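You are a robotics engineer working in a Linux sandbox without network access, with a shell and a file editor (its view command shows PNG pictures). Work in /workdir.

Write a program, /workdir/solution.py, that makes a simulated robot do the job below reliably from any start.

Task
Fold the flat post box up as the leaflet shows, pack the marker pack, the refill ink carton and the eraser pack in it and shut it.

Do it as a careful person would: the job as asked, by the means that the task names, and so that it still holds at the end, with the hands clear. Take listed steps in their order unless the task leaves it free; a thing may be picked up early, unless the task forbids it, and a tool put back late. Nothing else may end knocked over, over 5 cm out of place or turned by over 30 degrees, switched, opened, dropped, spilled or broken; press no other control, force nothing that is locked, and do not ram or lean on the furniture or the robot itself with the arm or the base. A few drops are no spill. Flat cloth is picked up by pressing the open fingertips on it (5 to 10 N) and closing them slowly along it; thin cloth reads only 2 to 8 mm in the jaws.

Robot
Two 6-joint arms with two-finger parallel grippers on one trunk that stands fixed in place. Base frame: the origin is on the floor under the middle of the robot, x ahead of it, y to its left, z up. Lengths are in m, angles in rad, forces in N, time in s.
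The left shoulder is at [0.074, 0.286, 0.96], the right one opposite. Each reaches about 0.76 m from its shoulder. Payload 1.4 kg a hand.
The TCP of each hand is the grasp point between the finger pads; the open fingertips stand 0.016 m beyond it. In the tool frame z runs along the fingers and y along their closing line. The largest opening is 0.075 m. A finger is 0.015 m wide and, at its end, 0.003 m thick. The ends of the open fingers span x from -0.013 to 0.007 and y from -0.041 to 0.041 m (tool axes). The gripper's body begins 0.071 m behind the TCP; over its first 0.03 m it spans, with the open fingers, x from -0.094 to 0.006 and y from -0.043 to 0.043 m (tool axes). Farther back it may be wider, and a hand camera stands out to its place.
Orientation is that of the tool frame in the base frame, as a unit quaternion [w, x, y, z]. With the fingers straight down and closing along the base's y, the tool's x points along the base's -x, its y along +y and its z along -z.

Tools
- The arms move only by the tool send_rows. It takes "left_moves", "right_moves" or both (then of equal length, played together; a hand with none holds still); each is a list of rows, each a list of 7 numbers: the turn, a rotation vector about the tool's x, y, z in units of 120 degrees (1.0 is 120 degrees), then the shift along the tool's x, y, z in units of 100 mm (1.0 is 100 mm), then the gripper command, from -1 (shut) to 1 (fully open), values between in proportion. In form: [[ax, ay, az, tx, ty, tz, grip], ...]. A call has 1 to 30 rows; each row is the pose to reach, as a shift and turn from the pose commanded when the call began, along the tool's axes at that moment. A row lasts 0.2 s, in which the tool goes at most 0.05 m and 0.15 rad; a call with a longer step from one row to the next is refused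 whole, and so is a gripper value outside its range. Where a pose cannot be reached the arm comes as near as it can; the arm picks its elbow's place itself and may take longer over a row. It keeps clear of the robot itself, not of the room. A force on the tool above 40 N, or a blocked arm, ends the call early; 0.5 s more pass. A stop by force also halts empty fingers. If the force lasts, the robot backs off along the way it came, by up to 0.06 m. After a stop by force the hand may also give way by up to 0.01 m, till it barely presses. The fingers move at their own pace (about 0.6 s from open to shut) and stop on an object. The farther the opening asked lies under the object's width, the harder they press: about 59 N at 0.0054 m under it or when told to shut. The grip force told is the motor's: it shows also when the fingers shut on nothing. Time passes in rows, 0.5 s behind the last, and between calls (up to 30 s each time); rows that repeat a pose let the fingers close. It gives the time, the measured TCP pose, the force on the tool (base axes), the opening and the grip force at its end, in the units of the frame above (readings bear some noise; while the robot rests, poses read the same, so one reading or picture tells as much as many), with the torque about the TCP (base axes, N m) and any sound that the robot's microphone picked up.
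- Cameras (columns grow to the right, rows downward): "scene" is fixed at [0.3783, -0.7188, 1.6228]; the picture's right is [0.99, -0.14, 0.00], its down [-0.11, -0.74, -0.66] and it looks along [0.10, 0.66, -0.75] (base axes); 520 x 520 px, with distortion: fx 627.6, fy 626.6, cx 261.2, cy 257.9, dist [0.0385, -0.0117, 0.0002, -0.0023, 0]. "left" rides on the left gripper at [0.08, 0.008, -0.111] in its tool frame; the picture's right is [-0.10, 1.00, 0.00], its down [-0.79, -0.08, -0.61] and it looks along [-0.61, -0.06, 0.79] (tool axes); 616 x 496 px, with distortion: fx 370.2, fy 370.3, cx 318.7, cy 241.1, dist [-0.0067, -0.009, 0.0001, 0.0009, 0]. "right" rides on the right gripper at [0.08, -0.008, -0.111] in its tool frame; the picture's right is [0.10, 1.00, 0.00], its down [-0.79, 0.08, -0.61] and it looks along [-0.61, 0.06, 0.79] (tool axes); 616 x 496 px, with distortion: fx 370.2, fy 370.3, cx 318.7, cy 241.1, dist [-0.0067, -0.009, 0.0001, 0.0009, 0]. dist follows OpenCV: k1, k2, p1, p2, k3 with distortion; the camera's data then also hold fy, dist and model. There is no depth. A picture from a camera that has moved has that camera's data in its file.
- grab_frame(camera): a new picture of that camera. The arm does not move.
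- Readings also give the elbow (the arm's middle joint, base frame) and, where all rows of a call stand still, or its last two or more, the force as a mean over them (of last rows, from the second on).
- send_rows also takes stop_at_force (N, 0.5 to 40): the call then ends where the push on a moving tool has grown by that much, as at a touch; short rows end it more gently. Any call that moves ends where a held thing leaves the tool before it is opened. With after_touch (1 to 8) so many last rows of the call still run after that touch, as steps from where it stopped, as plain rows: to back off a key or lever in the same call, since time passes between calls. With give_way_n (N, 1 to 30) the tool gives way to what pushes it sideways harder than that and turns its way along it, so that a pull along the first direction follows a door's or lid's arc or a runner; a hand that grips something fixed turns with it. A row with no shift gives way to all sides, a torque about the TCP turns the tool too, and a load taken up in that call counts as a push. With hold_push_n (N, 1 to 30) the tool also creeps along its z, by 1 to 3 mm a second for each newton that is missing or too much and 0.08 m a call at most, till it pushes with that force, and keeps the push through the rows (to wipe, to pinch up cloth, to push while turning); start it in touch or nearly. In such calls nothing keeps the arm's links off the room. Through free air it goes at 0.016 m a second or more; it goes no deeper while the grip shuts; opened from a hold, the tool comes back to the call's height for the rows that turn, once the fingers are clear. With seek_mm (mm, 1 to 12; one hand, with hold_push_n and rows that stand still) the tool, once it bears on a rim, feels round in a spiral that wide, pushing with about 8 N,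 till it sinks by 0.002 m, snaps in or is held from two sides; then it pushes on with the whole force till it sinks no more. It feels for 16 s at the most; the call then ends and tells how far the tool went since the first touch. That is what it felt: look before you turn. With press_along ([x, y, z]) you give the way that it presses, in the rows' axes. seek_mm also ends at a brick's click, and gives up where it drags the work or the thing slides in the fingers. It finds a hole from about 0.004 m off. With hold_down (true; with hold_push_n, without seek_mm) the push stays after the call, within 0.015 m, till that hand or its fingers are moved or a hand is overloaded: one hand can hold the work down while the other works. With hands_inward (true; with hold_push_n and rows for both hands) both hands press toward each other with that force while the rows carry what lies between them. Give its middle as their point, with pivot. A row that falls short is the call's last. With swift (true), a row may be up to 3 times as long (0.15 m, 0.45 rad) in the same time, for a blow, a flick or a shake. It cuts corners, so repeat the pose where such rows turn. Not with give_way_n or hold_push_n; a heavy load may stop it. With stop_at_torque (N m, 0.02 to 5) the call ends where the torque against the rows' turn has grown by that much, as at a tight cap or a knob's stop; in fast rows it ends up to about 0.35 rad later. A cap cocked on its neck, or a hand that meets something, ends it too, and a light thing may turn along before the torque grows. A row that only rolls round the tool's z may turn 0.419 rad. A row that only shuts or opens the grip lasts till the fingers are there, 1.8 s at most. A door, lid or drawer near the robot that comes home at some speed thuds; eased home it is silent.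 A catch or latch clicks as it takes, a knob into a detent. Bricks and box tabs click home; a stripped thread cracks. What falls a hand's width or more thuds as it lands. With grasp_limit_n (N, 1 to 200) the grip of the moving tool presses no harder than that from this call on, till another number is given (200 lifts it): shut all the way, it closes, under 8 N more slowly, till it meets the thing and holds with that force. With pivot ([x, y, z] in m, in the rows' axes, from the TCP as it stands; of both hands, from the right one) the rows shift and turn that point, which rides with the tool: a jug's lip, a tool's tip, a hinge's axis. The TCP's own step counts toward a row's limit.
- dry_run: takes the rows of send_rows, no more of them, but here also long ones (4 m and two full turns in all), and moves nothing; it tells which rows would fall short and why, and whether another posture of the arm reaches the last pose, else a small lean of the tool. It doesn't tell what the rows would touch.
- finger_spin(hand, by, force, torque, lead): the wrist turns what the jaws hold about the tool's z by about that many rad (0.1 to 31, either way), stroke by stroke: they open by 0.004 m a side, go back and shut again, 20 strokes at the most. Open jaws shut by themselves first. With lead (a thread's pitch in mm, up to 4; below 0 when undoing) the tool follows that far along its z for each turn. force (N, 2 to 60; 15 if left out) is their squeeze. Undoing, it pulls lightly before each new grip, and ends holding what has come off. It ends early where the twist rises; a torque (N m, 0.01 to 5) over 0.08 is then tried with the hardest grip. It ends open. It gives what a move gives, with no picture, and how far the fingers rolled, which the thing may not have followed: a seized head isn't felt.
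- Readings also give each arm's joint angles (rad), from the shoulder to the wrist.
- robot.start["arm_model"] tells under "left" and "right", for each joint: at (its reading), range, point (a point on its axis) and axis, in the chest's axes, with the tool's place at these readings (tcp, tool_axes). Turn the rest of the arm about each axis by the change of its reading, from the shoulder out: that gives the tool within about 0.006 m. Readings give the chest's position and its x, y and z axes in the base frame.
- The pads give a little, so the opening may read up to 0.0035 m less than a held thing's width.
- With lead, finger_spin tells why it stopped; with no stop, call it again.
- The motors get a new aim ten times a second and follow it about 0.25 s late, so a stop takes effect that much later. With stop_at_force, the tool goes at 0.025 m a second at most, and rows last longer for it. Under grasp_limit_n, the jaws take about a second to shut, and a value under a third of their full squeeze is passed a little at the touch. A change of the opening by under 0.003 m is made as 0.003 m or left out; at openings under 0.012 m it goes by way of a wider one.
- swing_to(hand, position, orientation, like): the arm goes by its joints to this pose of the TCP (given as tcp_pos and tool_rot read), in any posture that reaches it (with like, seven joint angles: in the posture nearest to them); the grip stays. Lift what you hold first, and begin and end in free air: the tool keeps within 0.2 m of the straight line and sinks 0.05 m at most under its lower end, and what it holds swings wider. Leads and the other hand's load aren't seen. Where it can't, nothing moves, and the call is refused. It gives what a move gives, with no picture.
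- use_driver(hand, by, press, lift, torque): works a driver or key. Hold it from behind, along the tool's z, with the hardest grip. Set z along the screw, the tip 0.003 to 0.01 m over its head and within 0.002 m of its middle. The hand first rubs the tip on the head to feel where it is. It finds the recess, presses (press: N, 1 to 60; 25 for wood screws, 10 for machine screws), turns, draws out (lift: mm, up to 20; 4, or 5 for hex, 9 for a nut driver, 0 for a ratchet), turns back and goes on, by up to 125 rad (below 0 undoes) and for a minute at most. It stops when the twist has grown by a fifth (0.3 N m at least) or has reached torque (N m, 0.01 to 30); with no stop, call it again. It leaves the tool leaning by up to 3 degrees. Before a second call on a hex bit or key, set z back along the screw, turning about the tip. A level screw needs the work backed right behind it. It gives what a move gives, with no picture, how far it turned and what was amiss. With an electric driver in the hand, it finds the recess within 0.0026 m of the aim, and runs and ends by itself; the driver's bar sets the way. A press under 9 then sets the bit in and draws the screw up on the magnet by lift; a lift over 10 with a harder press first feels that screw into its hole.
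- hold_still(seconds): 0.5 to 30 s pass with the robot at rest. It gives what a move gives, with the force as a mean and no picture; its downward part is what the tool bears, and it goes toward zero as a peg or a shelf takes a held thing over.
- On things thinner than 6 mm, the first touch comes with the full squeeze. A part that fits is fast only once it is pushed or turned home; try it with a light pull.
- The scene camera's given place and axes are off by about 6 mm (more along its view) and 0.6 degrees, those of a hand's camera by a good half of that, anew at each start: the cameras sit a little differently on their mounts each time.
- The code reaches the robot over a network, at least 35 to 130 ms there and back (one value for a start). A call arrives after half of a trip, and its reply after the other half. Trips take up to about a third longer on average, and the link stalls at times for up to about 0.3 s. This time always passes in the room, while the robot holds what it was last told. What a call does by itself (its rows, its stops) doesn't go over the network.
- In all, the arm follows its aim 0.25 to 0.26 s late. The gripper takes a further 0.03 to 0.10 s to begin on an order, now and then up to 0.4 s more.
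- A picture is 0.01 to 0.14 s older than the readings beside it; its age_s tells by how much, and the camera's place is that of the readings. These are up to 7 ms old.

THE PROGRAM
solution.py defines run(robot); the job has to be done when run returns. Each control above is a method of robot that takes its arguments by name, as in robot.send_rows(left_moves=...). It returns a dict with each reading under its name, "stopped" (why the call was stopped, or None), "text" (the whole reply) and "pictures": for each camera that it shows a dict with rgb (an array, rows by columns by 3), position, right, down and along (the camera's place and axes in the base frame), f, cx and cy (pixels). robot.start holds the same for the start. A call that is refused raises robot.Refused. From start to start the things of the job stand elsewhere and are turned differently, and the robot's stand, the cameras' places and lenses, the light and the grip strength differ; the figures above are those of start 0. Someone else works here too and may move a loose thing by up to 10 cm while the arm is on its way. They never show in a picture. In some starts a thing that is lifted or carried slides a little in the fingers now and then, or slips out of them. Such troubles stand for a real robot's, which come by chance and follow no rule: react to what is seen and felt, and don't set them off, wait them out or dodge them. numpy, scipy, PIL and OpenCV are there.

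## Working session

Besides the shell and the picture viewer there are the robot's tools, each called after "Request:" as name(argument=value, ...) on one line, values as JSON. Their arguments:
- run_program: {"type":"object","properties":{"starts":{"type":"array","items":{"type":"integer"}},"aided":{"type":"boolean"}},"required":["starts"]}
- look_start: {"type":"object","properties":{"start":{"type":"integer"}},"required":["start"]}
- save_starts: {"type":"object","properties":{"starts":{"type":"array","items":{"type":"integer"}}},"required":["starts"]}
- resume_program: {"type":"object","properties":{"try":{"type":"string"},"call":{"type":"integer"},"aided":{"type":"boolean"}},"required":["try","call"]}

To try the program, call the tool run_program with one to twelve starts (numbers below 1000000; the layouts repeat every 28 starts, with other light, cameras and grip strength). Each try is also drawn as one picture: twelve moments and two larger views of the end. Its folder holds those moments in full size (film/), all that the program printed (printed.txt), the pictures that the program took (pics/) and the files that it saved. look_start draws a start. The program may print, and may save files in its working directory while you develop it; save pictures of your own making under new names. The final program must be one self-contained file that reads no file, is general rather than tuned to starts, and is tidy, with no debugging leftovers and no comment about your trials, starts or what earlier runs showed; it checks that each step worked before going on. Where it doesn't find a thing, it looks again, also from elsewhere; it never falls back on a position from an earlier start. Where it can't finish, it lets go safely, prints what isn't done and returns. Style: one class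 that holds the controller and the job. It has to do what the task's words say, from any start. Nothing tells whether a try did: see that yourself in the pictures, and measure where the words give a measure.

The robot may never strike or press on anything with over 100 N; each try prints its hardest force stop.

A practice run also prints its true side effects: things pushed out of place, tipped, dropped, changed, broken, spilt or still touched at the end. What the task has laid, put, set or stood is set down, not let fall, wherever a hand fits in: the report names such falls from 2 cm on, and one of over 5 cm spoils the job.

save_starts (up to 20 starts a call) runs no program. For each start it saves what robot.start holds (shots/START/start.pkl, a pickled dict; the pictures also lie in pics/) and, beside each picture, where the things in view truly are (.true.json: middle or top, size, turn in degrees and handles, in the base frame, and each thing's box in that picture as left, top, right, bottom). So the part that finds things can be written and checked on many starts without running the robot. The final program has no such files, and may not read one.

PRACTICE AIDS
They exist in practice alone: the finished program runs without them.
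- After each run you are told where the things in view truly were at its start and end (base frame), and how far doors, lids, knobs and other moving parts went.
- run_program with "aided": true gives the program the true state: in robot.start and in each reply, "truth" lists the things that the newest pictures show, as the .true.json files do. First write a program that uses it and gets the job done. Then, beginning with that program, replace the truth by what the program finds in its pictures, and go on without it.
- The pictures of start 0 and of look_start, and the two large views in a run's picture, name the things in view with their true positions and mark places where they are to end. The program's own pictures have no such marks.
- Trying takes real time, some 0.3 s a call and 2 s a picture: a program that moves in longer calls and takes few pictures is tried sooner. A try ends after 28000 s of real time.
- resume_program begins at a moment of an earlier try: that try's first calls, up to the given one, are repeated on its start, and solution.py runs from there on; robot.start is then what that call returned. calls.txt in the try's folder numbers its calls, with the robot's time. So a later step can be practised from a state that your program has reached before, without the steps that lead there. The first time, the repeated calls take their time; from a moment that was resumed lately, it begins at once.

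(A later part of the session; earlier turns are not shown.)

```bash
cd /workdir && cat src/a_geometry.py
```

```text
"""Folds a flat post box, packs three goods in it and shuts it.

Lengths are in mm, hinge angles in degrees, joint angles in rad and forces in N. The box frame
has its origin on the table under the middle of the base: u runs toward the lid, v to the left.
"""
import re

import cv2
import numpy as np
from scipy.optimize import least_squares
from scipy.spatial.transform import Rotation

U, V, UP = np.eye(3)
TABLE = 740.0


# ---------------------------------------------------------------- rigid motions

def unit(v):
    return v / np.linalg.norm(v, axis=-1, keepdims=True)


def dot(a, b):
    return (a * b).sum(-1)


def rot(axis, degrees=1.0):
    return cv2.Rodrigues(np.asarray(axis, float) * np.radians(degrees))[0]


def turn_of(R):
    """Rotation vector in degrees."""
    return np.degrees(Rotation.from_matrix(R[:3, :3]).as_rotvec())


def pose(R=np.eye(3), p=(0, 0, 0)):
    T = np.eye(4)
    T[:3, :3], T[:3, 3] = R, p
    return T


def inv(T):
    return pose(T[:3, :3].T, -T[:3, :3].T @ T[:3, 3])


def apply(T, points):
    return np.asarray(points, float) @ T[:3, :3].T + T[:3, 3]


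def about(point, axis, degrees):
    R = rot(axis, degrees)
    return pose(R, point - R @ point)


def blend(A, B, share):
    return pose(A[:3, :3] @ rot(turn_of(inv(A) @ B), share), A[:3, 3] + (B - A)[:3, 3] * share)


def on_table(x, y, heading):
    return pose(rot(UP, heading), (x, y, TABLE))


def wrap(degrees):
    return (degrees + 180) % 360 - 180


# ---------------------------------------------------------------- the arms

SIDE = {"left": 1, "right": -1}
OTHER = {"left": "right", "right": "left"}
LOWEST = np.array([-2.58, -1.536, 0.035, -1.536, 0.035, -2.059])
HIGHEST = np.array([3.02, 2.059, 3.054, 1.536, 3.107, 2.059])
PARKED = np.array([-0.85, 0.15, 1.65, 1.2, 1.57, 0.0])
STIFFNESS = np.array([75, 75, 75, 36, 15, 11]) * 1000.0  # N mm / rad
DEAD_BAND = np.array([4.4, 16, 8.5, 10, 10.5, 7.5]) / 1000  # friction, as joint lag
DROOP = np.array([0, 2.5, 1, 0, 0, 0]) / 1000
OPEN = 75.0
TIP = 16.0  # the fingertips lie this far beyond the TCP
TOE, HEEL = 7.0, -6.0  # ends of the flat fingertip along the tool's x
FINGER = np.array([(-31, 0, -19), (HEEL, 0, TIP), (TOE, 0, TIP), (TOE, 2.7, TIP), (TOE, 7.5, -11),
                   (TOE, 21.7, -45)])  # outline as the hand's own camera sees it
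FINGER_BALLS = np.array([(0, 0, 2, 14), (-15, 0, -24, 24), (-55, 0, -48, 26), (-8, 0, -52, 24),
                         (-84, 0, -52, 18)], float)
BODY_BALLS = np.array([(-20, 0, -82, 40), (-68, 0, -82, 40), (-44, 0, -122, 33), (-44, 0, -166, 40),
                       (85, 0, -120, 22), (35, 0, -115, 14)], float)
LINK_RADII = np.array([38, 45, 42, 42, 48, 55, 45], float)
PLATFORM = np.array([(-20, 0, 878), (150, 400, 25)], float)  # middle and half size


def solve(hand, T):
    """Joint angles for tool poses, their distance from the limits, and points along the links."""
    s, x, z = SIDE[hand], T[..., :3, 0], T[..., :3, 2]
    base, upper, fore = np.array([60, 300 * s, 960.0]), 264.0, 252.24
    wrist = T[..., :3, 3] - 166.3 * z - 44 * x
    out = unit((wrist - base) * [1, 1, 0])

    def ray(angle):
        return out * np.sin(angle)[..., None] + UP * np.cos(angle)[..., None]

    pitch = np.arctan2(-z[..., 2], dot(z, out))
    far = dot(wrist - base, out) - 20 - 74 * np.cos(pitch)
    high = wrist[..., 2] - base[2] + 74 * np.sin(pitch)
    span = np.hypot(far, high)
    lift = np.arctan2(far, high) - np.arccos(
        np.clip((upper ** 2 + span ** 2 - fore ** 2) / (2 * upper * span), -1, 1))
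    bend = np.arccos(np.clip((span ** 2 - upper ** 2 - fore ** 2) / (2 * upper * fore), -1, 1))
    slope = lift + bend + 0.24017 - np.pi / 2
    q = np.stack([-s * np.arctan2(out[..., 1], out[..., 0]), lift, bend + 0.24017, pitch - slope,
                  np.pi / 2 + s * np.arcsin(np.clip(dot(z, np.cross(UP, out)), -1, 1)),
                  -s * np.arctan2(dot(np.cross(x, ray(pitch)), z), -dot(x, ray(pitch)))], -1)
    margin = np.minimum(np.minimum(q - LOWEST, HIGHEST - q).min(-1),
                        bend - 0.35 - np.maximum(span - upper - fore, 0) / 100)
    elbow, joint = base + 20 * out + upper * ray(lift), wrist - 74 * ray(pitch + np.pi / 2)
    forearm = [joint + (elbow + 60 * ray(slope) - joint) * f for f in (0, 0.25, 0.5, 0.75)]
    links = [wrist + 60 * ray(pitch), *forearm, elbow, elbow - upper / 2 * ray(lift)]
    return q, margin, np.stack(links, -2)


def forward(hand, q):
    """Tool pose and Jacobian at these joint angles."""
    s, T, points, axes = SIDE[hand], np.eye(4), [], []
    places = [(60, 960), (80, 960), (80, 1224), (325, 1284), (399, 1284), (434.3, 1284)]
    angles = np.degrees(q) - [0, 0, 90, 0, 90, 0]
    for (x, z), axis, angle in zip(places, (-s * UP, V, V, V, s * UP, -s * U), angles):
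        point = np.array([x, 300 * s, z])
        points.append(apply(T, point))
        axes.append(T[:3, :3] @ axis)
        T = T @ about(point, axis, angle)
    T = T @ pose(rot(V, 90), (565.3, 300 * s, 1240))
    return T, np.hstack([np.cross(axes, T[:3, 3] - points), axes]).T


def arm_balls(hand, T, opening):
    """Joint margin and balls (x, y, z, radius) that cover the fingers, the hand and the arm."""
    _, margin, links = solve(hand, T)
    half = np.array([0, opening / 2, 0, 0])
    local = np.vstack([FINGER_BALLS + half, FINGER_BALLS - half, BODY_BALLS])
    middles = np.einsum("...ij,nj->...ni", T[..., :3, :3], local[:, :3]) + T[..., None, :3, 3]
    middles = np.concatenate([middles, links], -2)
    radii = np.broadcast_to(np.r_[local[:, 3], LINK_RADII], middles.shape[:-1])
    return margin, np.concatenate([middles, radii[..., None]], -1)


def gap(a, b):
    """Smallest distance between two sets of balls."""
    a, b = a[..., :, None, :], b[..., None, :, :]
    apart = np.linalg.norm(a[..., :3] - b[..., :3], axis=-1) - a[..., 3] - b[..., 3]
    return apart.min((-1, -2), initial=1000)


def stance(heading=0.0, pitch=0.0, lean=0.0):
    """Tool axes: fingers down and closing across the heading, then pointing ahead by pitch and
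    to the left by lean."""
    return rot(UP, heading) @ rot(U, lean) @ rot(V, 180 - pitch)


def aim(R, point, opening, force=(0, 0, 0), at=None, spot=(0, 0)):
    """A waypoint: the spot (x, y) at the level of the fingertips is at the point and exerts the
    force, there or at another point."""
    T = pose(R, point - R @ [*spot, TIP])
    return T, np.r_[opening, force, np.cross((point if at is None else at) - T[:3, 3], force)]


def shifted(waypoint, shift=(0, 0, 0), opening=None):
    """The same waypoint moved along, without its force."""
    T, effort = waypoint
    return pose(p=shift) @ T, np.r_[effort[0] if opening is None else opening, np.zeros(6)]


# ---------------------------------------------------------------- the box

CARD = 2.8


def cut_blank():
    """Name -> parent, point on the hinge, hinge axis and flat outline of each panel."""
    def mirror(points):
        return [(u, -v) for u, v in points[::-1]]

    def strip(parent, u, axis, *half):
        return parent, np.array([u, 0, CARD / 2]), axis, [*half, *mirror(half)]

    panels = {"base": strip(None, 0, V, (61.6, 91.5), (-61.6, 91.5)),
              "front": strip("base", -61.6, V, (-61.6, 92.8), (-109.6, 92.8)),
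              "top": strip("front", -109.6, V, (-109.6, 89.2), (-116.5, 89.2)),
              "inner": strip("top", -116.5, V, (-116.5, 89.2), (-163.7, 86.3)),
              "back": strip("base", 61.6, -V, (109.6, 92), (61.6, 92)),
              "lid": strip("back", 109.6, -V, (222.8, 87.5), (109.6, 87.5)),
              "flap": strip("lid", 222.8, -V, (262.8, 71), (222.8, 82.5))}
    side = [(58.2, 91.5), (58.2, 139.8), (-58.3, 139.8), (-58.3, 91.5)]
    front_ear = [(-58.3, 94.6), (-58.3, 138.3), (-99.5, 138.3), (-119.3, 127.5), (-119.3, 94.6)]
    back_ear = [(113.5, 94.6), (113.5, 127.5), (94.5, 138.3), (58.2, 138.3), (58.2, 94.6)]
    wing = [(215.7, 87.5), (201, 127.6), (158, 127.6), (135, 114), (122, 103), (117.3, 95.5),
            (115.3, 87.5)]
    for which, s in SIDE.items():
        for name, parent, u, v, axis, outline in (
                ("side", "base", 0, 91.5, s * U, side),
                ("front ear", which + " side", -58.3, 91.5, V, front_ear),
                ("back ear", which + " side", 58.2, 91.5, -V, back_ear),
                ("wing", "lid", 175, 86.8, s * U, wing)):
            panels[f"{which} {name}"] = (parent, np.array([u, v * s, CARD / 2]), axis,
                                         outline if s > 0 else mirror(outline))
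    return panels


PANELS = cut_blank()
NAMES = list(PANELS)
HINGES = NAMES[1:]


def carries(hinge, panel):
    return panel is not None and (panel == hinge or carries(hinge, PANELS[panel][0]))


CARRIED = np.array([[carries(hinge, panel) for hinge in HINGES] for panel in NAMES])


def sample_edges():
    """Rows of panel number, u, v, outward direction and 'is a cut' along all edges of the blank."""
    def ring(points):
        return list(zip(points, points[1:] + points[:1]))

    edges = []
    for name, (_, _, _, outline) in PANELS.items():
        creases = [PANELS[h][1:3] for h in HINGES if name in (h, PANELS[h][0])]
        for a, b in ring(outline):
            cut = not any(max(abs(np.cross([*end, 0] - point, axis)[2]) for end in (a, b)) < 1
                          for point, axis in creases)
            if name == "inner" and cut and a[0] == b[0]:
                edges += [(name, (a[0] - tab, v), (a[0] - tab, w), True) for v, w, tab in (
                    (86, 68, 0), (65, 35, 2.7), (32, -32, 0), (-35, -65, 2.7), (-68, -86, 0))]
            else:
                edges.append((name, a, b, cut))
    for v, w in ((32, 68.7), (-68.7, -32)):
        slot = [(-58.3, v), (-58.3, w), (-53.3, w), (-53.3, v)]
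        edges += [("base", a, b, True) for a, b in ring(slot)]
    rows = []
    for name, a, b, cut in edges:
        way = np.subtract(b, a)
        count = max(1, int(np.linalg.norm(way) / 4))
        rows += [(NAMES.index(name), *(a + way * f), unit(way)[1], -unit(way)[0], cut)
                 for f in (np.arange(count) + 0.5) / count]
    return np.array(rows)


EDGES = sample_edges()


def panel_poses(angles):
    """Poses of all panels in the box frame."""
    poses = {"base": np.eye(4)}
    for name, angle in zip(HINGES, angles):
        parent, point, axis, _ = PANELS[name]
        poses[name] = poses[parent] @ about(point, axis, angle)
    return np.array(list(poses.values()))


def visible_cuts(poses, eye):
    """Points on the cut edges that the eye sees, the edges' directions, the outward directions
    and the panel numbers."""
    rows = EDGES[EDGES[:, 5] > 0]
    panel = rows[:, 0].astype(int)
    eyes = np.array([apply(inv(T), eye) for T in poses])
    face = np.where(eyes[panel, 2] > CARD / 2, CARD, 0)
    points = np.einsum("nij,nj->ni", poses[panel, :3], np.c_[rows[:, 1:3], face, np.ones(len(rows))])
    outward = np.einsum("nij,nj->ni", poses[panel, :3, :2], rows[:, 3:5])
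    seen = np.ones(len(rows), bool)
    for i, name in enumerate(NAMES):
        local, corners = apply(inv(poses[i]), points), np.array(PANELS[name][3], float)
        normals = unit(np.roll(corners, -1, 0) - corners)[:, ::-1] * [1, -1]
        for z in (0, CARD):
            share = (z - local[:, 2]) / (eyes[i, 2] - local[:, 2] + 1e-9)
            hit = local[:, :2] + share[:, None] * (eyes[i, :2] - local[:, :2])
            inside = (hit @ normals.T - dot(corners, normals)).max(1) < 0.5
            seen &= ~(inside & (share > 0.004) & (share < 1) & (panel != i))
    along = np.cross(poses[panel, :3, 2], outward)
    return points[seen], along[seen], outward[seen], panel[seen]


# ---------------------------------------------------------------- pictures

def told_pose(picture):
    a, _, b = np.linalg.svd(np.column_stack([picture[k] for k in ("right", "down", "along")]))
    return pose(a @ b, np.array(picture["position"]) * 1000)


def project(picture, camera, points):
    """Pixels of points; far outside the picture for points that the camera can't see."""
    local = apply(inv(camera), points)
    depth = np.maximum(local[..., 2], 1)
    x, y = local[..., 0] / depth + 100 * (depth < 20), local[..., 1] / depth
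    k1, k2, p1, p2, _ = picture["dist"]
    r2 = np.minimum(x * x + y * y, 2)
    gain = 1 + k1 * r2 + k2 * r2 * r2 + 2 * np.clip(p1 * y + p2 * x, -0.1, 0.1)
    return np.stack([(x * gain + p2 * r2) * picture["f"] + picture["cx"],
                     (y * gain + p1 * r2) * picture["fy"] + picture["cy"]], -1)


def sample(image, pixels):
    """Values of an image at a grid of pixels; zero outside."""
    return cv2.remap(image, np.clip(pixels, -9, 9999).astype("f4"), None, cv2.INTER_LINEAR)


def edge_normals(picture, camera, points, along):
    pixels = project(picture, camera, points)
    return pixels, unit(project(picture, camera, points + along) - pixels + 1e-9)[:, ::-1] * [1, -1]


def edge_strength(inside, outside):
    """How much two sets of features (see BoxPacker.features) look like the rim of a card face."""
    step = np.linalg.norm(inside[..., :3] - outside[..., :3], axis=-1)
    weight = np.minimum(inside[..., 4], outside[..., 4])
    return step * weight * (1 - 0.5 * outside[..., 3] * (outside[..., 0] > inside[..., 0]))
```

```bash
cd /workdir && cat src/b_control.py
```

```text
# Parts of the estimated state. Each arm has six joint offsets, a shift of its base (2), a shift
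# of its tool (3) and the sag of its wrist; the scene camera has a shift and a turn.
PLACE, FOLDS = slice(0, 3), slice(3, 17)
ERRORS = {"scene": slice(17, 23), "left": slice(23, 35), "right": slice(35, 47)}
ARM_DOUBT = [0.7, 1, 1, 3, 3, 3, 7, 5, 1.5, 1.5, 1.5, 1]


class BoxPacker:
    """The controller and the job."""

    def __init__(self, robot):
        self.robot, self.reading = robot, robot.start
        self.state = np.zeros(47)
        self.state[[ERRORS[hand].stop - 1 for hand in SIDE]] = 1.8
        self.doubt = np.diag(np.r_[[8, 8, 2], [0.3] * 14, [7] * 3, [0.7] * 3, ARM_DOUBT * 2] ** 2)
        self.sent, self.joints, self.effort, self.lag = {}, {}, {}, {}
        for hand in SIDE:
            self.effort[hand] = np.r_[OPEN, np.zeros(6)]
            self.rebase(hand)
        self.mount = {h: inv(self.sent[h]) @ told_pose(robot.start["pictures"][h]) for h in SIDE}
        self.mount_error = {hand: np.zeros(3) for hand in SIDE}
        self.obstacles = np.zeros((0, 4))

    # ------------------------------------------------------------ what is known

    @property
    def box(self):
        return on_table(*self.state[PLACE])

    def angle(self, hinge):
        return self.state[FOLDS][HINGES.index(hinge)]

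    def panel(self, name):
        return panel_poses(self.state[FOLDS])[NAMES.index(name)]

    def forget(self, index, value, spread):
        self.doubt[index], self.doubt[:, index] = 0, 0
        self.state[index], self.doubt[index, index] = value, spread ** 2

    def expect(self, hinge, angle=None, spread=15.0):
        """Notes what an action should have done to a hinge."""
        self.forget(FOLDS.start + HINGES.index(hinge), self.angle(hinge) if angle is None else angle,
                    spread)

    def expect_place(self, spread=8.0, place=None):
        """Notes that the box may have moved."""
        for i, value in enumerate(self.state[PLACE].copy() if place is None else place):
            self.forget(i, value, spread if i < 2 else spread / 2.5)

    def read_joints(self, hand):
        return np.delete(self.reading[hand + "_joint angles"], 2)

    def opening(self, hand):
        return self.reading[hand + "_gripper_width"] * 1000

    def joint_error(self, hand, q, errors):
        T, J = forward(hand, q)
        weight = np.r_[-UP, np.cross(T[:3, :3] @ [-30, 0, -110], -UP)] @ J / 400
        return np.radians(errors[:6] + errors[11] * weight * [0, 0, 0, 1, 1, 0])

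    def true_pose(self, hand, q, errors=None):
        """Where the tool really is when the motors read q."""
        errors = self.state[ERRORS[hand]] if errors is None else errors
        T = forward(hand, q + self.joint_error(hand, q, errors))[0]
        return pose(p=(*errors[6:8], 0)) @ T @ pose(p=errors[8:11])

    def motor_angles(self, hand, T):
        errors = self.state[ERRORS[hand]]
        q = solve(hand, pose(p=(*-errors[6:8], 0)) @ T @ pose(p=-errors[8:11]))[0]
        return q - self.joint_error(hand, q, errors)

    def tool(self, hand):
        """Measured pose of the tool in the box frame."""
        return inv(self.box) @ self.true_pose(hand, self.read_joints(hand))

    # ------------------------------------------------------------ moving

    def rebase(self, hand):
        """The robot has taken the measured pose for its command."""
        self.joints[hand], self.lag[hand] = self.read_joints(hand), np.zeros(6)
        self.sent[hand] = forward(hand, self.joints[hand])[0]
        self.effort[hand] = np.r_[self.effort[hand][0], np.zeros(6)]

    def play(self, tracks):
        """Sends lists of (joint angles, effort), leading the soft joints by what friction and the
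        wanted force take. Returns why the robot stopped early, or None."""
        steps = {hand: [] for hand in tracks}
        for i in range(min(map(len, tracks.values()))):
            goals, parts = {}, 1
            for hand, track in tracks.items():
                q, effort = track[i]
                self.lag[hand] = np.clip(self.lag[hand] + (q - self.joints[hand]) / 0.004, -1, 1)
                lead = self.lag[hand] * DEAD_BAND - DROOP + effort[1:] @ forward(hand, q)[1] / STIFFNESS
                self.joints[hand], self.effort[hand] = q, effort
                before = steps[hand][-1][0] if steps[hand] else self.sent[hand]
                goals[hand] = before, forward(hand, np.clip(q + lead, LOWEST, HIGHEST))[0]
                change = inv(before) @ goals[hand][1]
                parts = max(parts, np.linalg.norm(change[:3, 3]) / 48, np.linalg.norm(turn_of(change)) / 8.3)
            for hand, (before, goal) in goals.items():
                steps[hand] += [(blend(before, goal, f), self.effort[hand][0])
                                for f in np.linspace(0, 1, int(np.ceil(parts)) + 1)[1:]]
        why = None
        while all(steps.values()):
            rows = {}
            for hand, todo in steps.items():
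                changes = [(inv(self.sent[hand]) @ T, opening) for T, opening in todo[:30]]
                rows[hand + "_moves"] = [
                    np.r_[turn_of(T) / 120, T[:3, 3] / 100, np.clip(2 * opening / OPEN - 1, -1, 1)].tolist()
                    for T, opening in changes]
            self.reading = self.robot.send_rows(**rows)
            stop, done = self.reading["stopped"], 30
            short = any("out of reach" in key for key in self.reading)
            for hand, todo in steps.items():
                self.sent[hand] = forward(hand, self.read_joints(hand))[0] if stop else todo[:30][-1][0]
            if stop and "left the tool" in stop:
                why, done = "slip", max(1, int((re.findall(r"row (\d+)", stop) or [30])[0]))
            elif stop or short:
                for hand in steps:
                    self.rebase(hand)
                return "force" if stop else "reach"
            steps = {hand: todo[done:] for hand, todo in steps.items()}
        return why

    def move(self, paths, step=12.0, frame=None):
        """Takes hands through waypoints in straight lines; the frame is the box's unless given."""
        frame = self.box if frame is None else frame
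        now = {hand: (self.true_pose(hand, self.joints[hand]), self.effort[hand]) for hand in paths}
        tracks = {hand: [] for hand in paths}
        for i in range(max(map(len, paths.values()))):
            goals, parts = {}, 1
            for hand, path in paths.items():
                T, effort = path[min(i, len(path) - 1)]
                goals[hand] = frame @ T, np.r_[effort[0], (effort[1:].reshape(2, 3) @ frame[:3, :3].T).ravel()]
                change, more = inv(now[hand][0]) @ goals[hand][0], goals[hand][1] - now[hand][1]
                parts = max(parts, np.linalg.norm(change[:3, 3]) / step, np.linalg.norm(more[1:4]) / 4,
                            np.linalg.norm(turn_of(change)) / min(6, step / 2), abs(more[0]) / 20)
            for hand, (T, effort) in goals.items():
                start, before = now[hand]
                tracks[hand] += [(self.motor_angles(hand, blend(start, T, f)), before + (effort - before) * f)
                                 for f in np.linspace(0, 1, int(np.ceil(parts)) + 1)[1:]]
            now = goals
        return self.play(tracks)

    def clearance(self, balls):
        """Distance from the robot's platform, the table and what stands about."""
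        beside = np.linalg.norm(np.maximum(np.abs(balls[..., :3] - PLATFORM[0]) - PLATFORM[1], 0), axis=-1)
        above = (balls[..., 2] - balls[..., 3])[..., 2 * len(FINGER_BALLS):] - TABLE + 10
        return np.minimum(np.minimum((beside - balls[..., 3]).min(-1), above.min(-1)),
                          gap(balls, self.obstacles))

    def box_balls(self):
        rows = EDGES[::4]
        poses = self.box @ panel_poses(self.state[FOLDS])[rows[:, 0].astype(int)]
        return np.einsum("nij,nj->ni", poses, np.c_[rows[:, 1:3], np.ones((len(rows), 2))])

    def raised(self, hand, T, height):
        """The pose at that height, pointing outward as far as the wrist needs it."""
        axis = np.cross(unit(np.r_[T[:2, 3] - [60, 300 * SIDE[hand]], 0]), UP)
        poses = np.array([pose(rot(axis, tilt) @ T[:3, :3], (*T[:2, 3], height)) for tilt in range(0, 70, 10)])
        return poses[np.argmax(np.minimum(solve(hand, poses)[1], min(0.15, solve(hand, T)[1])))]

    def route(self, hand, goal, opening):
        """Poses that lead to the goal, and by how much they come nearer to things than they should."""
        start, other = self.true_pose(hand, self.joints[hand]), OTHER[hand]
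        other_arm = arm_balls(other, self.true_pose(other, self.joints[other]), self.effort[other][0])[1]
        box, best = self.box_balls(), (None, np.inf)
        for height, drawn_in in ((0, 0), (90, 0), (140, 0), (200, 0), (270, 0), (140, 1), (270, 1)):
            ends = [start, goal]
            if height:
                ends = [self.raised(hand, T, max(T[2, 3], TABLE + height)) for T in ends]
            stops = [solve(hand, T)[0] for T in ends]
            if drawn_in:
                stops[1:1] = [np.r_[q[0], PARKED[1:5], q[5]] for q in stops]
            poses = [blend(start, ends[0], f) for f in np.linspace(0, 1, int(ends[0][2, 3] - start[2, 3] + 69) // 35)]
            for a, b in zip(stops, stops[1:]):
                poses += [forward(hand, q)[0] for q in np.linspace(a, b, int(np.abs(b - a).max() / 0.1) + 2)[1:]]
            poses += [blend(ends[1], goal, f) for f in np.linspace(0, 1, int(ends[1][2, 3] - goal[2, 3]) // 35 + 2)[1:]]
            margin, balls = arm_balls(hand, np.array(poses), opening)
            room = np.array([self.clearance(balls), gap(balls, other_arm) - 10, gap(balls, box), margin * 300 + 15])
            lack = (np.minimum(room[:, [0, -1]].min(1), 15)[:, None] - room).max()
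            if lack < best[1]:
                best = poses[1:], lack
            if lack < 1:
                break
        return best

    def travel(self, hand, waypoint, frame=None):
        """Goes to a waypoint through free air."""
        goal, opening = (self.box if frame is None else frame) @ waypoint[0], waypoint[1][0]
        before = self.effort[hand][0]
        poses, lack = self.route(hand, goal, max(opening, before))
        if lack > 15:
            raise RuntimeError(f"no free way for the {hand} arm")
        return self.play({hand: [(self.motor_angles(hand, T), np.r_[opening if i else before, np.zeros(6)])
                                 for i, T in enumerate(poses + poses[-1:])]})

    def park(self, hand):
        if np.abs(self.joints[hand] - PARKED).max() > 0.15:
            self.travel(hand, (forward(hand, PARKED)[0], [OPEN]), np.eye(4))
```

```bash
cd /workdir && cat src/c_vision.py; cat dev/dbg.py; cat dev/lib.py
```

```text
    # ------------------------------------------------------------ seeing the box

    def grab(self, camera):
        picture = dict(self.robot.grab_frame(camera=camera)["pictures"][camera], camera=camera)
        if camera in SIDE:
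            picture["joints"] = solve(camera, told_pose(picture) @ inv(self.mount[camera]))[0]
            picture["opening"] = self.opening(camera)
        return picture

    def camera_pose(self, picture, errors=None):
        camera = picture["camera"]
        errors = self.state[ERRORS[camera]] if errors is None else errors
        if camera not in SIDE:
            return told_pose(picture) @ pose(rot(errors[3:]), errors[:3])
        return (self.true_pose(camera, picture["joints"], errors) @ pose(p=self.mount_error[camera])
                @ self.mount[camera])

    def measure_mount(self, picture):
        """How far a hand's camera sits off its told place, from the outline of the fingers."""
        points, along = [], []
        for s in (-1, 1):
            for a, b, count in zip(FINGER, FINGER[1:], (10, 5, 2, 10, 8)):
                points += list((np.linspace(a, b, count + 2)[1:-1] + V * picture["opening"] / 2) * [1, s, 1])
                along += [unit(b - a) * [s, 1, s]] * count
        points, mount, shift = np.array(points), self.mount[picture["camera"]], np.zeros(3)
        red = cv2.GaussianBlur(picture["rgb"][..., 0].astype("f4"), (0, 0), 0.7)
        for reach in (24, 16, 10, 6, 4, 3, 2):
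            pixels, normals = edge_normals(picture, mount, points - shift, np.array(along))
            offsets = np.arange(-reach - 1, reach + 1.01, 0.25)
            profile = sample(red, pixels[:, None] + offsets[:, None] * normals[:, None])
            found = pixels + normals * offsets[4:-4][(profile[:, 8:] - profile[:, :-8]).argmax(1), None]
            shift = least_squares(lambda d: dot(project(picture, mount, points - d) - found, normals),
                                  shift, loss="soft_l1", f_scale=reach / 6).x
        return shift

    def unhidden(self, picture, camera):
        """Mask of the pixels that the arms don't cover."""
        mask = np.ones(picture["rgb"].shape[:2], "u1")
        for hand in SIDE:
            if hand == picture["camera"]:
                mount = pose(p=self.mount_error[hand]) @ self.mount[hand]
                finger = np.vstack([(-60, 0, -60), FINGER, (TOE, 25, -56), (-40, 25, -60)]) + V * picture["opening"] / 2
                body = [(-12, -42, -62), (-12, 42, -62), (-40, 50, -110), (-40, -50, -110)]
                for outline in (finger, finger * [1, -1, 1], body):
                    cv2.fillPoly(mask, [project(picture, mount, outline).astype("i4")], 0)
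                continue
            balls = arm_balls(hand, self.box @ self.tool(hand), self.opening(hand))[1]
            for ball, pixel in zip(balls, project(picture, camera, balls[:, :3])):
                if np.abs(pixel).max() < 1500:
                    radius = 1.1 * ball[3] * picture["f"] / apply(inv(camera), ball[:3])[2]
                    cv2.circle(mask, (int(pixel[0]), int(pixel[1])), int(radius), 0, -1)
        return cv2.erode(mask, np.ones((7, 7), "u1"))

    def features(self, picture, camera):
        """Per pixel: brightness, two tints, likeness to the card, and whether it is unhidden."""
        r, g, b = cv2.split(cv2.GaussianBlur(picture["rgb"].astype("f4"), (0, 0), 0.7))
        mask = self.unhidden(picture, camera).astype("f4")
        layers = np.dstack([g, (g - r) / (g + r + 30), (b - g) / (b + g + 30), mask])
        poses = self.box @ panel_poses(self.state[FOLDS])[EDGES[:, 0].astype(int)]
        faces = np.einsum("nij,nj->ni", poses[:, :3], np.c_[EDGES[:, 1:3] - 20 * EDGES[:, 3:5], np.ones((len(EDGES), 2))])
        seen = sample(layers, project(picture, camera, faces)[None])[0]
        seen = seen[(seen[:, 3] > 0.99) & (seen[:, 0] > 25) & (seen[:, 0] < 245)]
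        if len(seen) < 20:
            return None
        card = np.median(seen[seen[:, 1] >= np.percentile(seen[:, 1], 30)], 0)
        layers = (layers[..., :3] - card[:3]) / [card[0], 0.17, 0.33]
        like = np.exp(-0.5 * (layers[..., 1] / 0.2) ** 2 - 0.5 * (layers[..., 2] / 0.25) ** 2)
        like *= np.clip((layers[..., 0] + 0.7) / 0.2, 0, 1)
        return np.dstack([layers, like, mask]).astype("f4")

    def rough_fit(self, picture, camera, features):
        """Searches the place of the box, then hinge after hinge, as far as they are in doubt."""
        shrink = 2 if picture["camera"] in SIDE else 1
        small = cv2.resize(features, None, fx=1 / shrink, fy=1 / shrink, interpolation=cv2.INTER_AREA)
        grid = np.dstack(np.meshgrid(np.arange(small.shape[1]), np.arange(small.shape[0])))
        votes = []
        for angle in np.arange(16) * np.pi / 8:
            normal = np.array([np.cos(angle), np.sin(angle)])
            strength = edge_strength(sample(small, grid - normal), sample(small, grid + normal))
            strength = np.minimum(strength / 0.25, 1) ** 2 * sample(small[..., 3], grid - 2 * normal)
            strength = np.mean([sample(strength.astype("f4"), grid + k * normal[::-1] * [1, -1])
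                                for k in (-4, -2, 0, 2, 4)], 0)
            votes.append(cv2.blur(cv2.dilate(strength, np.ones((3, 3), "u1")), (3, 3)) - 0.25 * small[..., 4])
        votes = np.pad(votes, ((0, 0), (1, 1), (1, 1)))

        def score(points, along, outward):
            pixels = project(picture, camera, points)
            normals = (project(picture, camera, points + along) - pixels)[..., ::-1] * [1, -1]
            normals *= np.sign(dot(project(picture, camera, points + outward) - pixels, normals))[..., None]
            way = np.round(np.arctan2(normals[..., 1], normals[..., 0]) * 8 / np.pi).astype(int) % 16
            cell = np.clip((pixels + 0.5) // shrink + 1, 0, np.array(votes.shape[:0:-1]) - 1).astype(int)
            return votes[way, cell[..., 1], cell[..., 0]].sum(-1)

        def known_cuts():
            *edges, panel = visible_cuts(on_table(*guess[PLACE]) @ panel_poses(guess[FOLDS]), camera[:3, 3])
            return [values[~CARRIED[panel][:, unsure].any(1)] for values in edges]

        guess, spread = self.state[:FOLDS.stop].copy(), np.sqrt(np.diag(self.doubt))
        unsure = spread[FOLDS] > 4
        if spread[:2].max() > 3:
            points, along, outward = known_cuts()
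            steps = np.arange(-2.5 * spread[0], 2.5 * spread[0] + 1, 2.5)
            shifts = np.array([(x, y, 0) for x in steps for y in steps])
            best, start = -np.inf, guess[PLACE].copy()
            for turn in np.arange(-2.5 * spread[2], 2.5 * spread[2] + 0.5, 1.3):
                T = about(self.box[:3, 3], UP, turn)
                total = 2 * score(apply(T, points[::2]) + shifts[:, None], along[::2] @ T[:3, :3].T, outward[::2] @ T[:3, :3].T)
                total -= dot(shifts, shifts) / spread[0] ** 2 + (turn / spread[2]) ** 2
                if total.max() > best:
                    best, guess[PLACE] = total.max(), start + shifts[total.argmax()] + UP * turn
        for k in np.flatnonzero(unsure):
            i, unsure[k] = FOLDS.start + k, False
            angles = self.state[i] + np.arange(-3 * spread[i], 3 * spread[i] + 1, 1.5 if CARRIED[:, k].sum() > 3 else 2.5)
            totals = []
            for guess[i] in angles:
                totals.append(score(*known_cuts()) - 0.3 * ((guess[i] - self.state[i]) / spread[i]) ** 2)
            guess[i] = angles[np.argmax(totals)]
        return guess

    def fit(self, picture):
        """Updates the state from the cut edges in a picture. Returns whether the box was seen."""
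        start, errors = self.camera_pose(picture), ERRORS[picture["camera"]]
        features = self.features(picture, start)
        if features is None:
            return False
        # The fit works on the box's state and a small motion of the camera.
        link = np.vstack([np.eye(FOLDS.stop, len(self.state)), np.zeros((6, len(self.state)))])
        for i, nudge in enumerate(np.eye(errors.stop - errors.start) * 0.1):
            change = inv(start) @ self.camera_pose(picture, self.state[errors] + nudge)
            link[-6:, errors.start + i] = np.r_[change[:3, 3], turn_of(change)] / 0.1
        noise = np.r_[[1e-4] * FOLDS.stop, np.array([0.5] * 3 + [0.02] * 3) * (1 if "joints" in picture else 0.02)]
        prior = link @ self.doubt @ link.T + np.diag(noise)
        stiffness = np.linalg.inv(prior)
        delta = np.r_[self.rough_fit(picture, start, features) - self.state[:FOLDS.stop], np.zeros(6)]
        for width in (20, 12, 7, 4, 2.5, 1.5, 1, 1)[0 if np.trace(prior[-3:, -3:]) > 4 else 3:]:
            now, camera = self.state[:FOLDS.stop] + delta[:-6], start @ pose(rot(delta[-3:]), delta[-6:-3])
            poses = on_table(*now[PLACE]) @ panel_poses(now[FOLDS])
            edges = visible_cuts(poses, camera[:3, 3])
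            shown = sample(features[..., 4], project(picture, camera, edges[0])[None])[0] > 0.99
            if shown.sum() < 30:
                return False
            points, along, outward, panel = (values[shown] for values in edges)
            pixels, normals = edge_normals(picture, camera, points, along)
            normals *= np.sign(dot(project(picture, camera, points + outward) - pixels, normals))[:, None]
            offsets = np.arange(-2 * width - 5, 2 * width + 5.01, 0.5)
            profile = np.mean([sample(features, project(picture, camera, points + k * along)[:, None]
                                      + offsets[:, None] * normals[:, None]) for k in (-1.5, 0, 1.5)], 0)
            strength = edge_strength(profile[:, 3:-7], profile[:, 7:-3])
            peaks = (strength[:, 1:-1] >= strength[:, :-2]) & (strength[:, 1:-1] > strength[:, 2:])
            peaks = peaks * np.minimum(strength[:, 1:-1] / 0.15, 1) ** 2 * profile[:, :-12, 3]
            slope = np.stack([dot(project(picture, camera, points + 0.1 * e) - pixels, normals) / 0.1
                              for e in np.eye(3)], 1)
            pivots = [(poses[0, :3, 3], UP)]
            pivots += [(apply(T, PANELS[h][1]), T[:3, :3] @ PANELS[h][2]) for h, T in zip(HINGES, poses[1:])]
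            pivots += [(camera[:3, 3], -axis) for axis in camera[:3, :3].T]
            turns = np.radians([dot(slope, np.cross(axis, points - origin)) for origin, axis in pivots]).T
            J = np.c_[slope[:, :2], turns[:, 0], turns[:, 1:-3] * CARRIED[panel], -slope @ camera[:3, :3], turns[:, -3:]]
            variance = width ** 2 + 0.3 * dot(slope, slope)
            change = np.zeros_like(delta)
            for _ in range(4):
                weights = peaks * np.exp(-0.5 * (offsets[6:-6] - (J @ change)[:, None]) ** 2 / variance[:, None])
                misses = weights @ offsets[6:-6] / (weights.sum(1) + 1e-9)
                match = weights.sum(1) / (weights.sum(1) + 0.15)
                share = np.bincount(panel, match, len(NAMES)) / (np.bincount(panel, None, len(NAMES)) + 2)
                pull = J.T * (match * (share[panel] > 0.3) / variance / 4)
                change = np.linalg.solve(pull @ J + stiffness, pull @ misses - stiffness @ delta)
            delta += change
        self.match = match.mean()
        if match.mean() < 0.4:
            return False
        gain = self.doubt @ link.T @ stiffness
        self.state += gain @ delta
        self.doubt -= gain @ (prior - np.linalg.inv(pull @ J + stiffness)) @ gain.T
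        self.doubt = (self.doubt + self.doubt.T) / 2
        return True

    def look(self, camera):
        return self.fit(self.grab(camera))


import pickle, copy, glob, time
np.set_printoptions(precision=1, suppress=True, linewidth=200)
TN={'inner wall':'inner','wall top':'top','front wall':'front','back wall':'back','left lid wing':'left wing','right lid wing':'right wing','lid flap':'flap'}
SH=lambda n:''.join(w[0] for w in n.split()) if ' ' in n else n
def true_state(truth):
    T={TN.get(t['name'][14:],t['name'][14:]):t for t in truth if t['name'].startswith('flat post box')}; ang={k:t['now'] for k,t in T.items() if k in HINGES}
    if '' not in T: return None,ang
    b=T['']; PP=panel_poses([ang.get(h,0) for h in HINGES]); A=[[0,0,1.4]]; Q=[np.array(b['centre'])*1000]
    for k in ang:
        if 'ear' not in k and 'wing' not in k and all(h in ang for h in HINGES if carries(h,k)): A.append(apply(PP[NAMES.index(k)],PANELS[k][1])); Q.append(np.array(T[k]['pivot'])*1000)
    A,Q=np.array(A),np.array(Q); a,q=A-A.mean(0),Q-Q.mean(0); y=np.radians(b['yaw']+90)
    yaw=np.degrees(np.arctan2((a[:,0]*q[:,1]-a[:,1]*q[:,0]).sum()+3000*np.sin(y),(a[:,:2]*q[:,:2]).sum()+3000*np.cos(y))); p=Q.mean(0)-rot(UP,yaw)@A.mean(0); ang['tilt']=b['tilt']
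    return np.array([p[0],p[1],yaw]),ang
class Tap:
    """counts calls, keeps the truth"""
    def __init__(s,robot,b): s.r=robot; s.b=b; s.start=robot.start; s.Refused=getattr(robot,'Refused',KeyError)
    def __getattr__(s,k):
        def f(**a):
            r=getattr(s.r,k)(**a); s.b.n+=1; s.b.took(r)
            ex=[str(v)[:150] for k,v in r.items() if v and (k=='stopped' or 'out of reach' in k or 'sound' in k or 'heard' in k or 'micro' in k)]
            new={k:str(v)[:100] for k,v in r.items() if not k.startswith(('left_','right_','chest','stop','left joints','right joints')) and k not in('pictures','text','truth','time') and 'out of reach' not in k}
            if k_ok(k) and (ex or new): s.b.log('  ##',s.b.n,ex,new or '')
            return r
        k_ok=lambda k:k!='grab_frame'
        return f
class Dev(BoxPacker):
    KEEP=None; cheat=False; quiet=False
    def __init__(s,robot):
        s.n=0; s.tp=None; s.ta={}; s.truth=None; s.f=open('log.txt','w'); s.rec=open('rec.pkl','wb'); s.sf=open('state.pkl','wb'); st=robot.start
        if st['time']>0.5:
            s.robot=Tap(robot,s); s.reading=st
            for f in sorted(glob.glob('/workdir/runs/*/state.pkl'))[::-1]:
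                S=[x for x in loadall(f) if 'q' in x and abs(x['time']-st['time'])<8 and max(np.abs(s.read_joints(h)-x['q'][h]).max() for h in SIDE)<.006]
                if S: x=min(S[::-1],key=lambda x:round(abs(x['time']-st['time']),1)); s.__dict__.update(x['vars']); s.log('resumed',f[14:-10],s.n); break
            else: raise Exception('NO STATE')
        else: BoxPacker.__init__(s,Tap(robot,s))
        s.took(st)
    def vars(s): return {k:v for k,v in s.__dict__.items() if k not in('robot','reading','f','rec','sf','truth')}
    def mark(s): pickle.dump(dict(time=s.reading['time'],q={h:s.read_joints(h) for h in SIDE},vars=s.vars()),s.sf); s.sf.flush()
    def log(s,*a): print(*a,file=s.f,flush=True)
    def took(s,r):
        if r.get('truth'):
            s.truth=r['truth']; p,a=true_state(r['truth']); s.ta.update(a); s.fresh=a
            if p is not None: s.tp=p
    def play(s,tracks):
        r=BoxPacker.play(s,tracks); s.mark(); return r
    def grab(s,camera):
        p=BoxPacker.grab(s,camera); q=dict(p); q['rgb']=cv2.imencode('.png',p['rgb'])[1]
        pickle.dump(dict(n=s.n,pic=q,truth=s.truth,vars=s.vars(),reading={k:v for k,v in s.reading.items() if k not in('pictures','arm_model','truth')}),s.rec); s.rec.flush(); return p
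    def fit(s,p):
        sd0=np.sqrt(np.diag(s.doubt))[FOLDS]; s.match=0; ok=BoxPacker.fit(s,p); sd=np.sqrt(np.diag(s.doubt))[FOLDS]; fr=getattr(s,'fresh',{})
        e=s.state[PLACE]-s.tp if s.tp is not None else s.state[PLACE].copy(); e[2]=wrap(e[2])
        txt=' '.join('%s=%.0f%s%s'%(SH(h),s.angle(h),'?' if d>4 else '','(%.0f)'%fr[h] if h in fr else '') for h,d0,d in zip(HINGES,sd0,sd) if d0>4 or abs(s.angle(h)-fr.get(h,s.angle(h)))>5)
        if not s.quiet or not ok or txt or np.abs(e).max()>3: s.log(s.n,'look',p['camera'][0],'%.2f'%s.match,'' if ok else 'FAILED',e,txt)
        if s.cheat:
            for h in HINGES:
                if h in fr and abs(s.angle(h)-fr[h])>4: s.expect(h,fr[h],1)
            if np.abs(e).max()>4: s.expect_place(1,s.tp)
        s.mark(); return ok
    def tell(s,tag='',*hands,cam='scene'):
        if cam: s.grab(cam)
        o=[]
        for h in hands: o+=[h[0],apply(inv(on_table(*s.tp))@s.box@s.tool(h),[0,0,TIP]),'F',(np.array(s.reading[h+'_force'])@s.box[:3,:3]).round().astype(int),'w%.0f/%.0fN'%(s.opening(h),s.reading[h+'_grip_force'])]
        s.log(s.n,tag,*o,s.tp.round(),' '.join('%s=%.0f'%(SH(k),v) for k,v in s.ta.items() if abs(v)>2.5))
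def loadall(f):
    out=[]; f=open(f,'rb')
    while 1:
        try: out.append(pickle.load(f))
        except Exception: return out
"""offline helpers: loads src/*.py and dbg.py"""
import glob,pickle,sys,os,json,time
for _f in sorted(glob.glob('/workdir/src/*.py')): pass
exec(''.join(open(f).read() for f in sorted(glob.glob('/workdir/src/*.py'))))
exec(open('/workdir/dev/dbg.py').read())
class Still:
    def __init__(s,n): s.start=pickle.load(open(f'/workdir/shots/{n%28}/start.pkl','rb'))
def overlay(b,p,scale=1):
    im=p['rgb'].copy(); C=b.camera_pose(p); m=b.unhidden(p,C); im[m==0]//=2; im=cv2.resize(im,None,fx=scale,fy=scale,interpolation=cv2.INTER_CUBIC)
    for x in project(p,C,visible_cuts(b.box@panel_poses(b.state[FOLDS]),C[:3,3])[0]):
        x=((x+.5)*scale-1).round().astype(int)
        if 0<=x[0]<im.shape[1]-1 and 0<=x[1]<im.shape[0]-1: im[x[1]:x[1]+2,x[0]:x[0]+2]=(255,0,255)
    return im
def tile(ims,n=2,size=(616,496)):
    ims=[cv2.resize(i,size,interpolation=cv2.INTER_AREA) for i in ims]; n=min(n,len(ims))
    while len(ims)%n: ims.append(ims[0]*0)
    cv2.imwrite('/workdir/v/a.png',np.vstack([np.hstack(ims[i:i+n]) for i in range(0,len(ims),n)])[...,::-1])
if os.path.exists('/workdir/v/a.png'): os.remove('/workdir/v/a.png')
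```

```bash
cd /workdir && cat dev/e4.py; echo ------; cat dev/mock.py; echo -----; cat dev/mk.sh dev/lg.sh; ls shots/0 shots/0/pics; cat dev/show.py
```

```text
def fold1(b,h,name,H,out,L,az,pitch=0,press=30,push=12,top=60,over=150):
    o=np.array([*out,0.]); H=np.array([*H,1.4]); ax=np.cross(o,Z); x=7 if pitch else 0
    def W(i,t,g,F,share=1,dz=0,N=0):
        t=np.radians(t); R=rot(ax*t)@Rz(az)@Ry(-pitch)@DOWN; I=H-o*i+Z*(1.4+dz+2.7*np.sin(t)); y=o*np.cos(t)+Z*np.sin(t)
        return wp(R,I+y*g/2,g,-Z*F-o*N,I+y*g*(1-share),x)
    def lift(i,a):
        a=np.radians(a); e=np.array([i+L*np.cos(a)+1.4*np.sin(a),L*np.sin(a)-1.4*np.cos(a)-1.4-2*np.sin(a)]); return W(i,np.degrees(np.arctan2(e[1],e[0])),np.hypot(*e),press,N=push*(a<.7))
    i0=75-3-L
    for k in range(4):
        b.go(**{h:W(i0,-2,75,0,dz=30)},show=0); b.cal(h)
        if b.ang.get(name,0)>25: break
        b.go(**{h:[W(i0,-2,75,0,dz=3),W(i0,-2,75,press,.7),W(i0-5,-2.3,67,press,.7),W(i0-5,-2.3,67,press,.7,N=push)]+[lift(i0-5-d,a) for a,d in ((3,3),(9,6),(16,8),(24,10),(32,11),(top,12))]},step=10,show=0)
        b.pic(h); b.log('   ',name,k,'->',round(b.ang[name]),apply(b.at(h),[0,0,16]),b.last[h+'_gripper_width'],b.last[h+'_grip_force'],b.last[h+'_force'])
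        T,g=lift(i0-17,top); b.go(**{h:[W(i0-17,top*.8,62,10),W(i0-17,0,62,10),W(i0-17,0,62,0,dz=3)]},step=10,show=0)
    b.log(b.n,'   rest',b.st())
    b.go(**{h:[W(5,0,60,0,dz=3),W(5,0,60,10),W(4,8,45,10),W(3,8,30,10),W(3,5,16,8),W(3,0,16,0),W(3,0,16,0,dz=22),W(0,0,0,0,dz=22),W(0,0,0,0,dz=22)]},step=10,show=0)
    b.pic(h); b.log(b.n,'   closed',b.st())
    def turn(a,g,F,r=22):
        Q=rot(ax*np.radians(a-90)); return wp(Q@Rz(az)@Ry(-pitch)@DOWN,H+Q@Z*r,g,-Z*F,H+Q@Z*L*(a>135),x)
    b.go(**{h:[turn(90,0,5),turn(110,0,5),turn(130,0,5),turn(over,0,16 if 'side' in name else 5)]},step=10)
    b.pic(h); b.log(b.n,'   over',b.st())
    b.go(**{h:[turn(130,0,3),turn(110,0,3),turn(90,0,2),turn(90,30,0),turn(90,30,0),turn(90,30,0,70)]},step=15,show=0)
    b.pic(h); b.log(b.n,'   rest',b.st())
def run(robot):
    b=B(robot)
    drag(b,'left',(20,30),-10,(400,120,10),press=5)
    drag(b,'left',(20,0),0,(380,210,0),press=22)
    fold1(b,'left','sideR',(0,-91.5),(0,-1),48.3,0)
    fold1(b,'left','sideL',(-20,91.5),(0,1),48.3,0,pitch=15)
    fold1(b,'left','wingR',(170,-86.8),(0,-1),40.8,0,pitch=25,over=158)
    fold1(b,'left','wingL',(170,86.8),(0,1),40.8,0,pitch=30,over=158)
    b.save()
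------
"""kinematic stand-in for the robot: catches crashes, long rows and reach problems offline"""
import sys,os,json,pickle,runpy,numpy as np
sys.path.insert(0,'/workdir/dev'); from core import *
class Mock:
    class Refused(Exception): pass
    def __init__(s,n):
        s.start=pickle.load(open(f'/workdir/shots/{n}/start.pkl','rb')); s.truth=json.load(open(f'/workdir/shots/{n}/pics/000_scene.true.json'))['things']; s.start['truth']=s.truth
        s.T={h:read(s.start,h) for h in HANDS}; s.g={h:.075 for h in HANDS}; s.n=0
    def state(s):
        r=dict(s.start); r.pop('arm_model'); s.n+=1
        for h in HANDS:
            q=Rot.from_matrix(s.T[h][:3,:3]).as_quat(); r[h+'_tcp_pos']=list(s.T[h][:3,3]/1000); r[h+'_tool_rot']=[q[3],*q[:3]]; r[h+'_gripper_width']=s.g[h]; r[h+'_joint angles']=list(np.insert(ik(h,s.T[h])[0],2,0))
        return r
    def send_rows(s,**k):
        for h in HANDS:
            T0=s.T[h]
            for row in k.get(h+'_moves',[]):
                T=T0@pose(rot(np.array(row[:3])*np.radians(120)),np.array(row[3:6])*100); D=inv(s.T[h])@T
                if np.linalg.norm(D[:3,3])>50 or np.linalg.norm(rotvec(D[:3,:3]))>.15: raise s.Refused('long row')
                if ik(h,T)[1]<-0.1: print('call',s.n+1,h,'short',ik(h,T)[0].round(2).tolist())
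                s.T[h]=T; s.g[h]=(row[6]+1)*.0375
        return s.state()
    def hold_still(s,seconds): return s.state()
    def grab_frame(s,camera):
        p=dict(s.start['pictures'][camera]); s.n+=1
        if camera!='scene':
            M=s.T[camera]@inv(read(s.start,camera)); p['rgb']=p['rgb']*0
            for k in ('right','down','along'): p[k]=M[:3,:3]@p[k]
            p['position']=apply(M,p['position']*1000)/1000
        return dict(pictures={camera:p},truth=s.truth)
if __name__=='__main__':
    os.makedirs('/tmp/mock',exist_ok=True); os.chdir('/tmp/mock'); m=Mock(int(sys.argv[1]) if len(sys.argv)>1 else 0)
    G={}; exec(compile(open('/workdir/solution.py').read(),'solution.py','exec'),G)
    def cal(b,h,show=0): pass
    def upd(b,r):
        if not hasattr(b,'Tb'): b.Tb=G['true_state'](r['truth'])[0]; b.ang={k:0 for k in G['HINGES']}
    d0=G['drag']
    def drag(b,h,at,az,goal,**k): d0(b,h,at,az,goal,**k); b.Tb=pose(Rz(goal[2]),[goal[0],goal[1],740])
    if len(sys.argv)>2:
        import glob
        S=pickle.load(open(glob.glob('/workdir/runs/%s*/state.pkl'%sys.argv[2])[0],'rb')); print(list(S)); S=S[int(sys.argv[3])]; m.T=dict(S['read']); m.start=m.state(); m.start.update(time=S['time'],arm_model=0)
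    G['B'].cal=cal; G['B'].upd=upd; G['drag']=drag; G['run'](m); print('mock ok',m.n)
-----
cd /workdir/dev; cat core.py model.py fit0.py mot.py arm.py $@ > ../solution.py
cd /workdir; date +%T; cat $(ls -d runs/* | tail -1)/log.txt | sed -E 's/ +/ /g; s/\[ /[/g'
shots/0:
pics
start.pkl

shots/0/pics:
000_left.json
000_left.png
000_left.true.json
000_right.json
000_right.png
000_right.true.json
000_scene.json
000_scene.png
000_scene.true.json
"""show.py run n [n ...] : tiles recorded pictures into v/a.png"""
import sys,pickle,glob,os,numpy as np,cv2
run=sorted(glob.glob('/workdir/runs/%s*'%(sys.argv[1] if sys.argv[1]!='-' else '')))[-1]
rec=pickle.load(open(run+'/rec.pkl','rb')); P={r['n']:r for r in rec if 'pic' in r}; print(list(P))
if os.path.exists('/workdir/v/a.png'): os.remove('/workdir/v/a.png')
ims=[cv2.resize(P[int(n)]['pic']['rgb'],(616,496)) for n in sys.argv[2:]]
while len(ims)>1 and len(ims)%2: ims.append(ims[0]*0)
im=ims[0] if len(ims)==1 else np.vstack([np.hstack(ims[i:i+2]) for i in range(0,len(ims),2)])
cv2.imwrite('/workdir/v/a.png',im[...,::-1])
```

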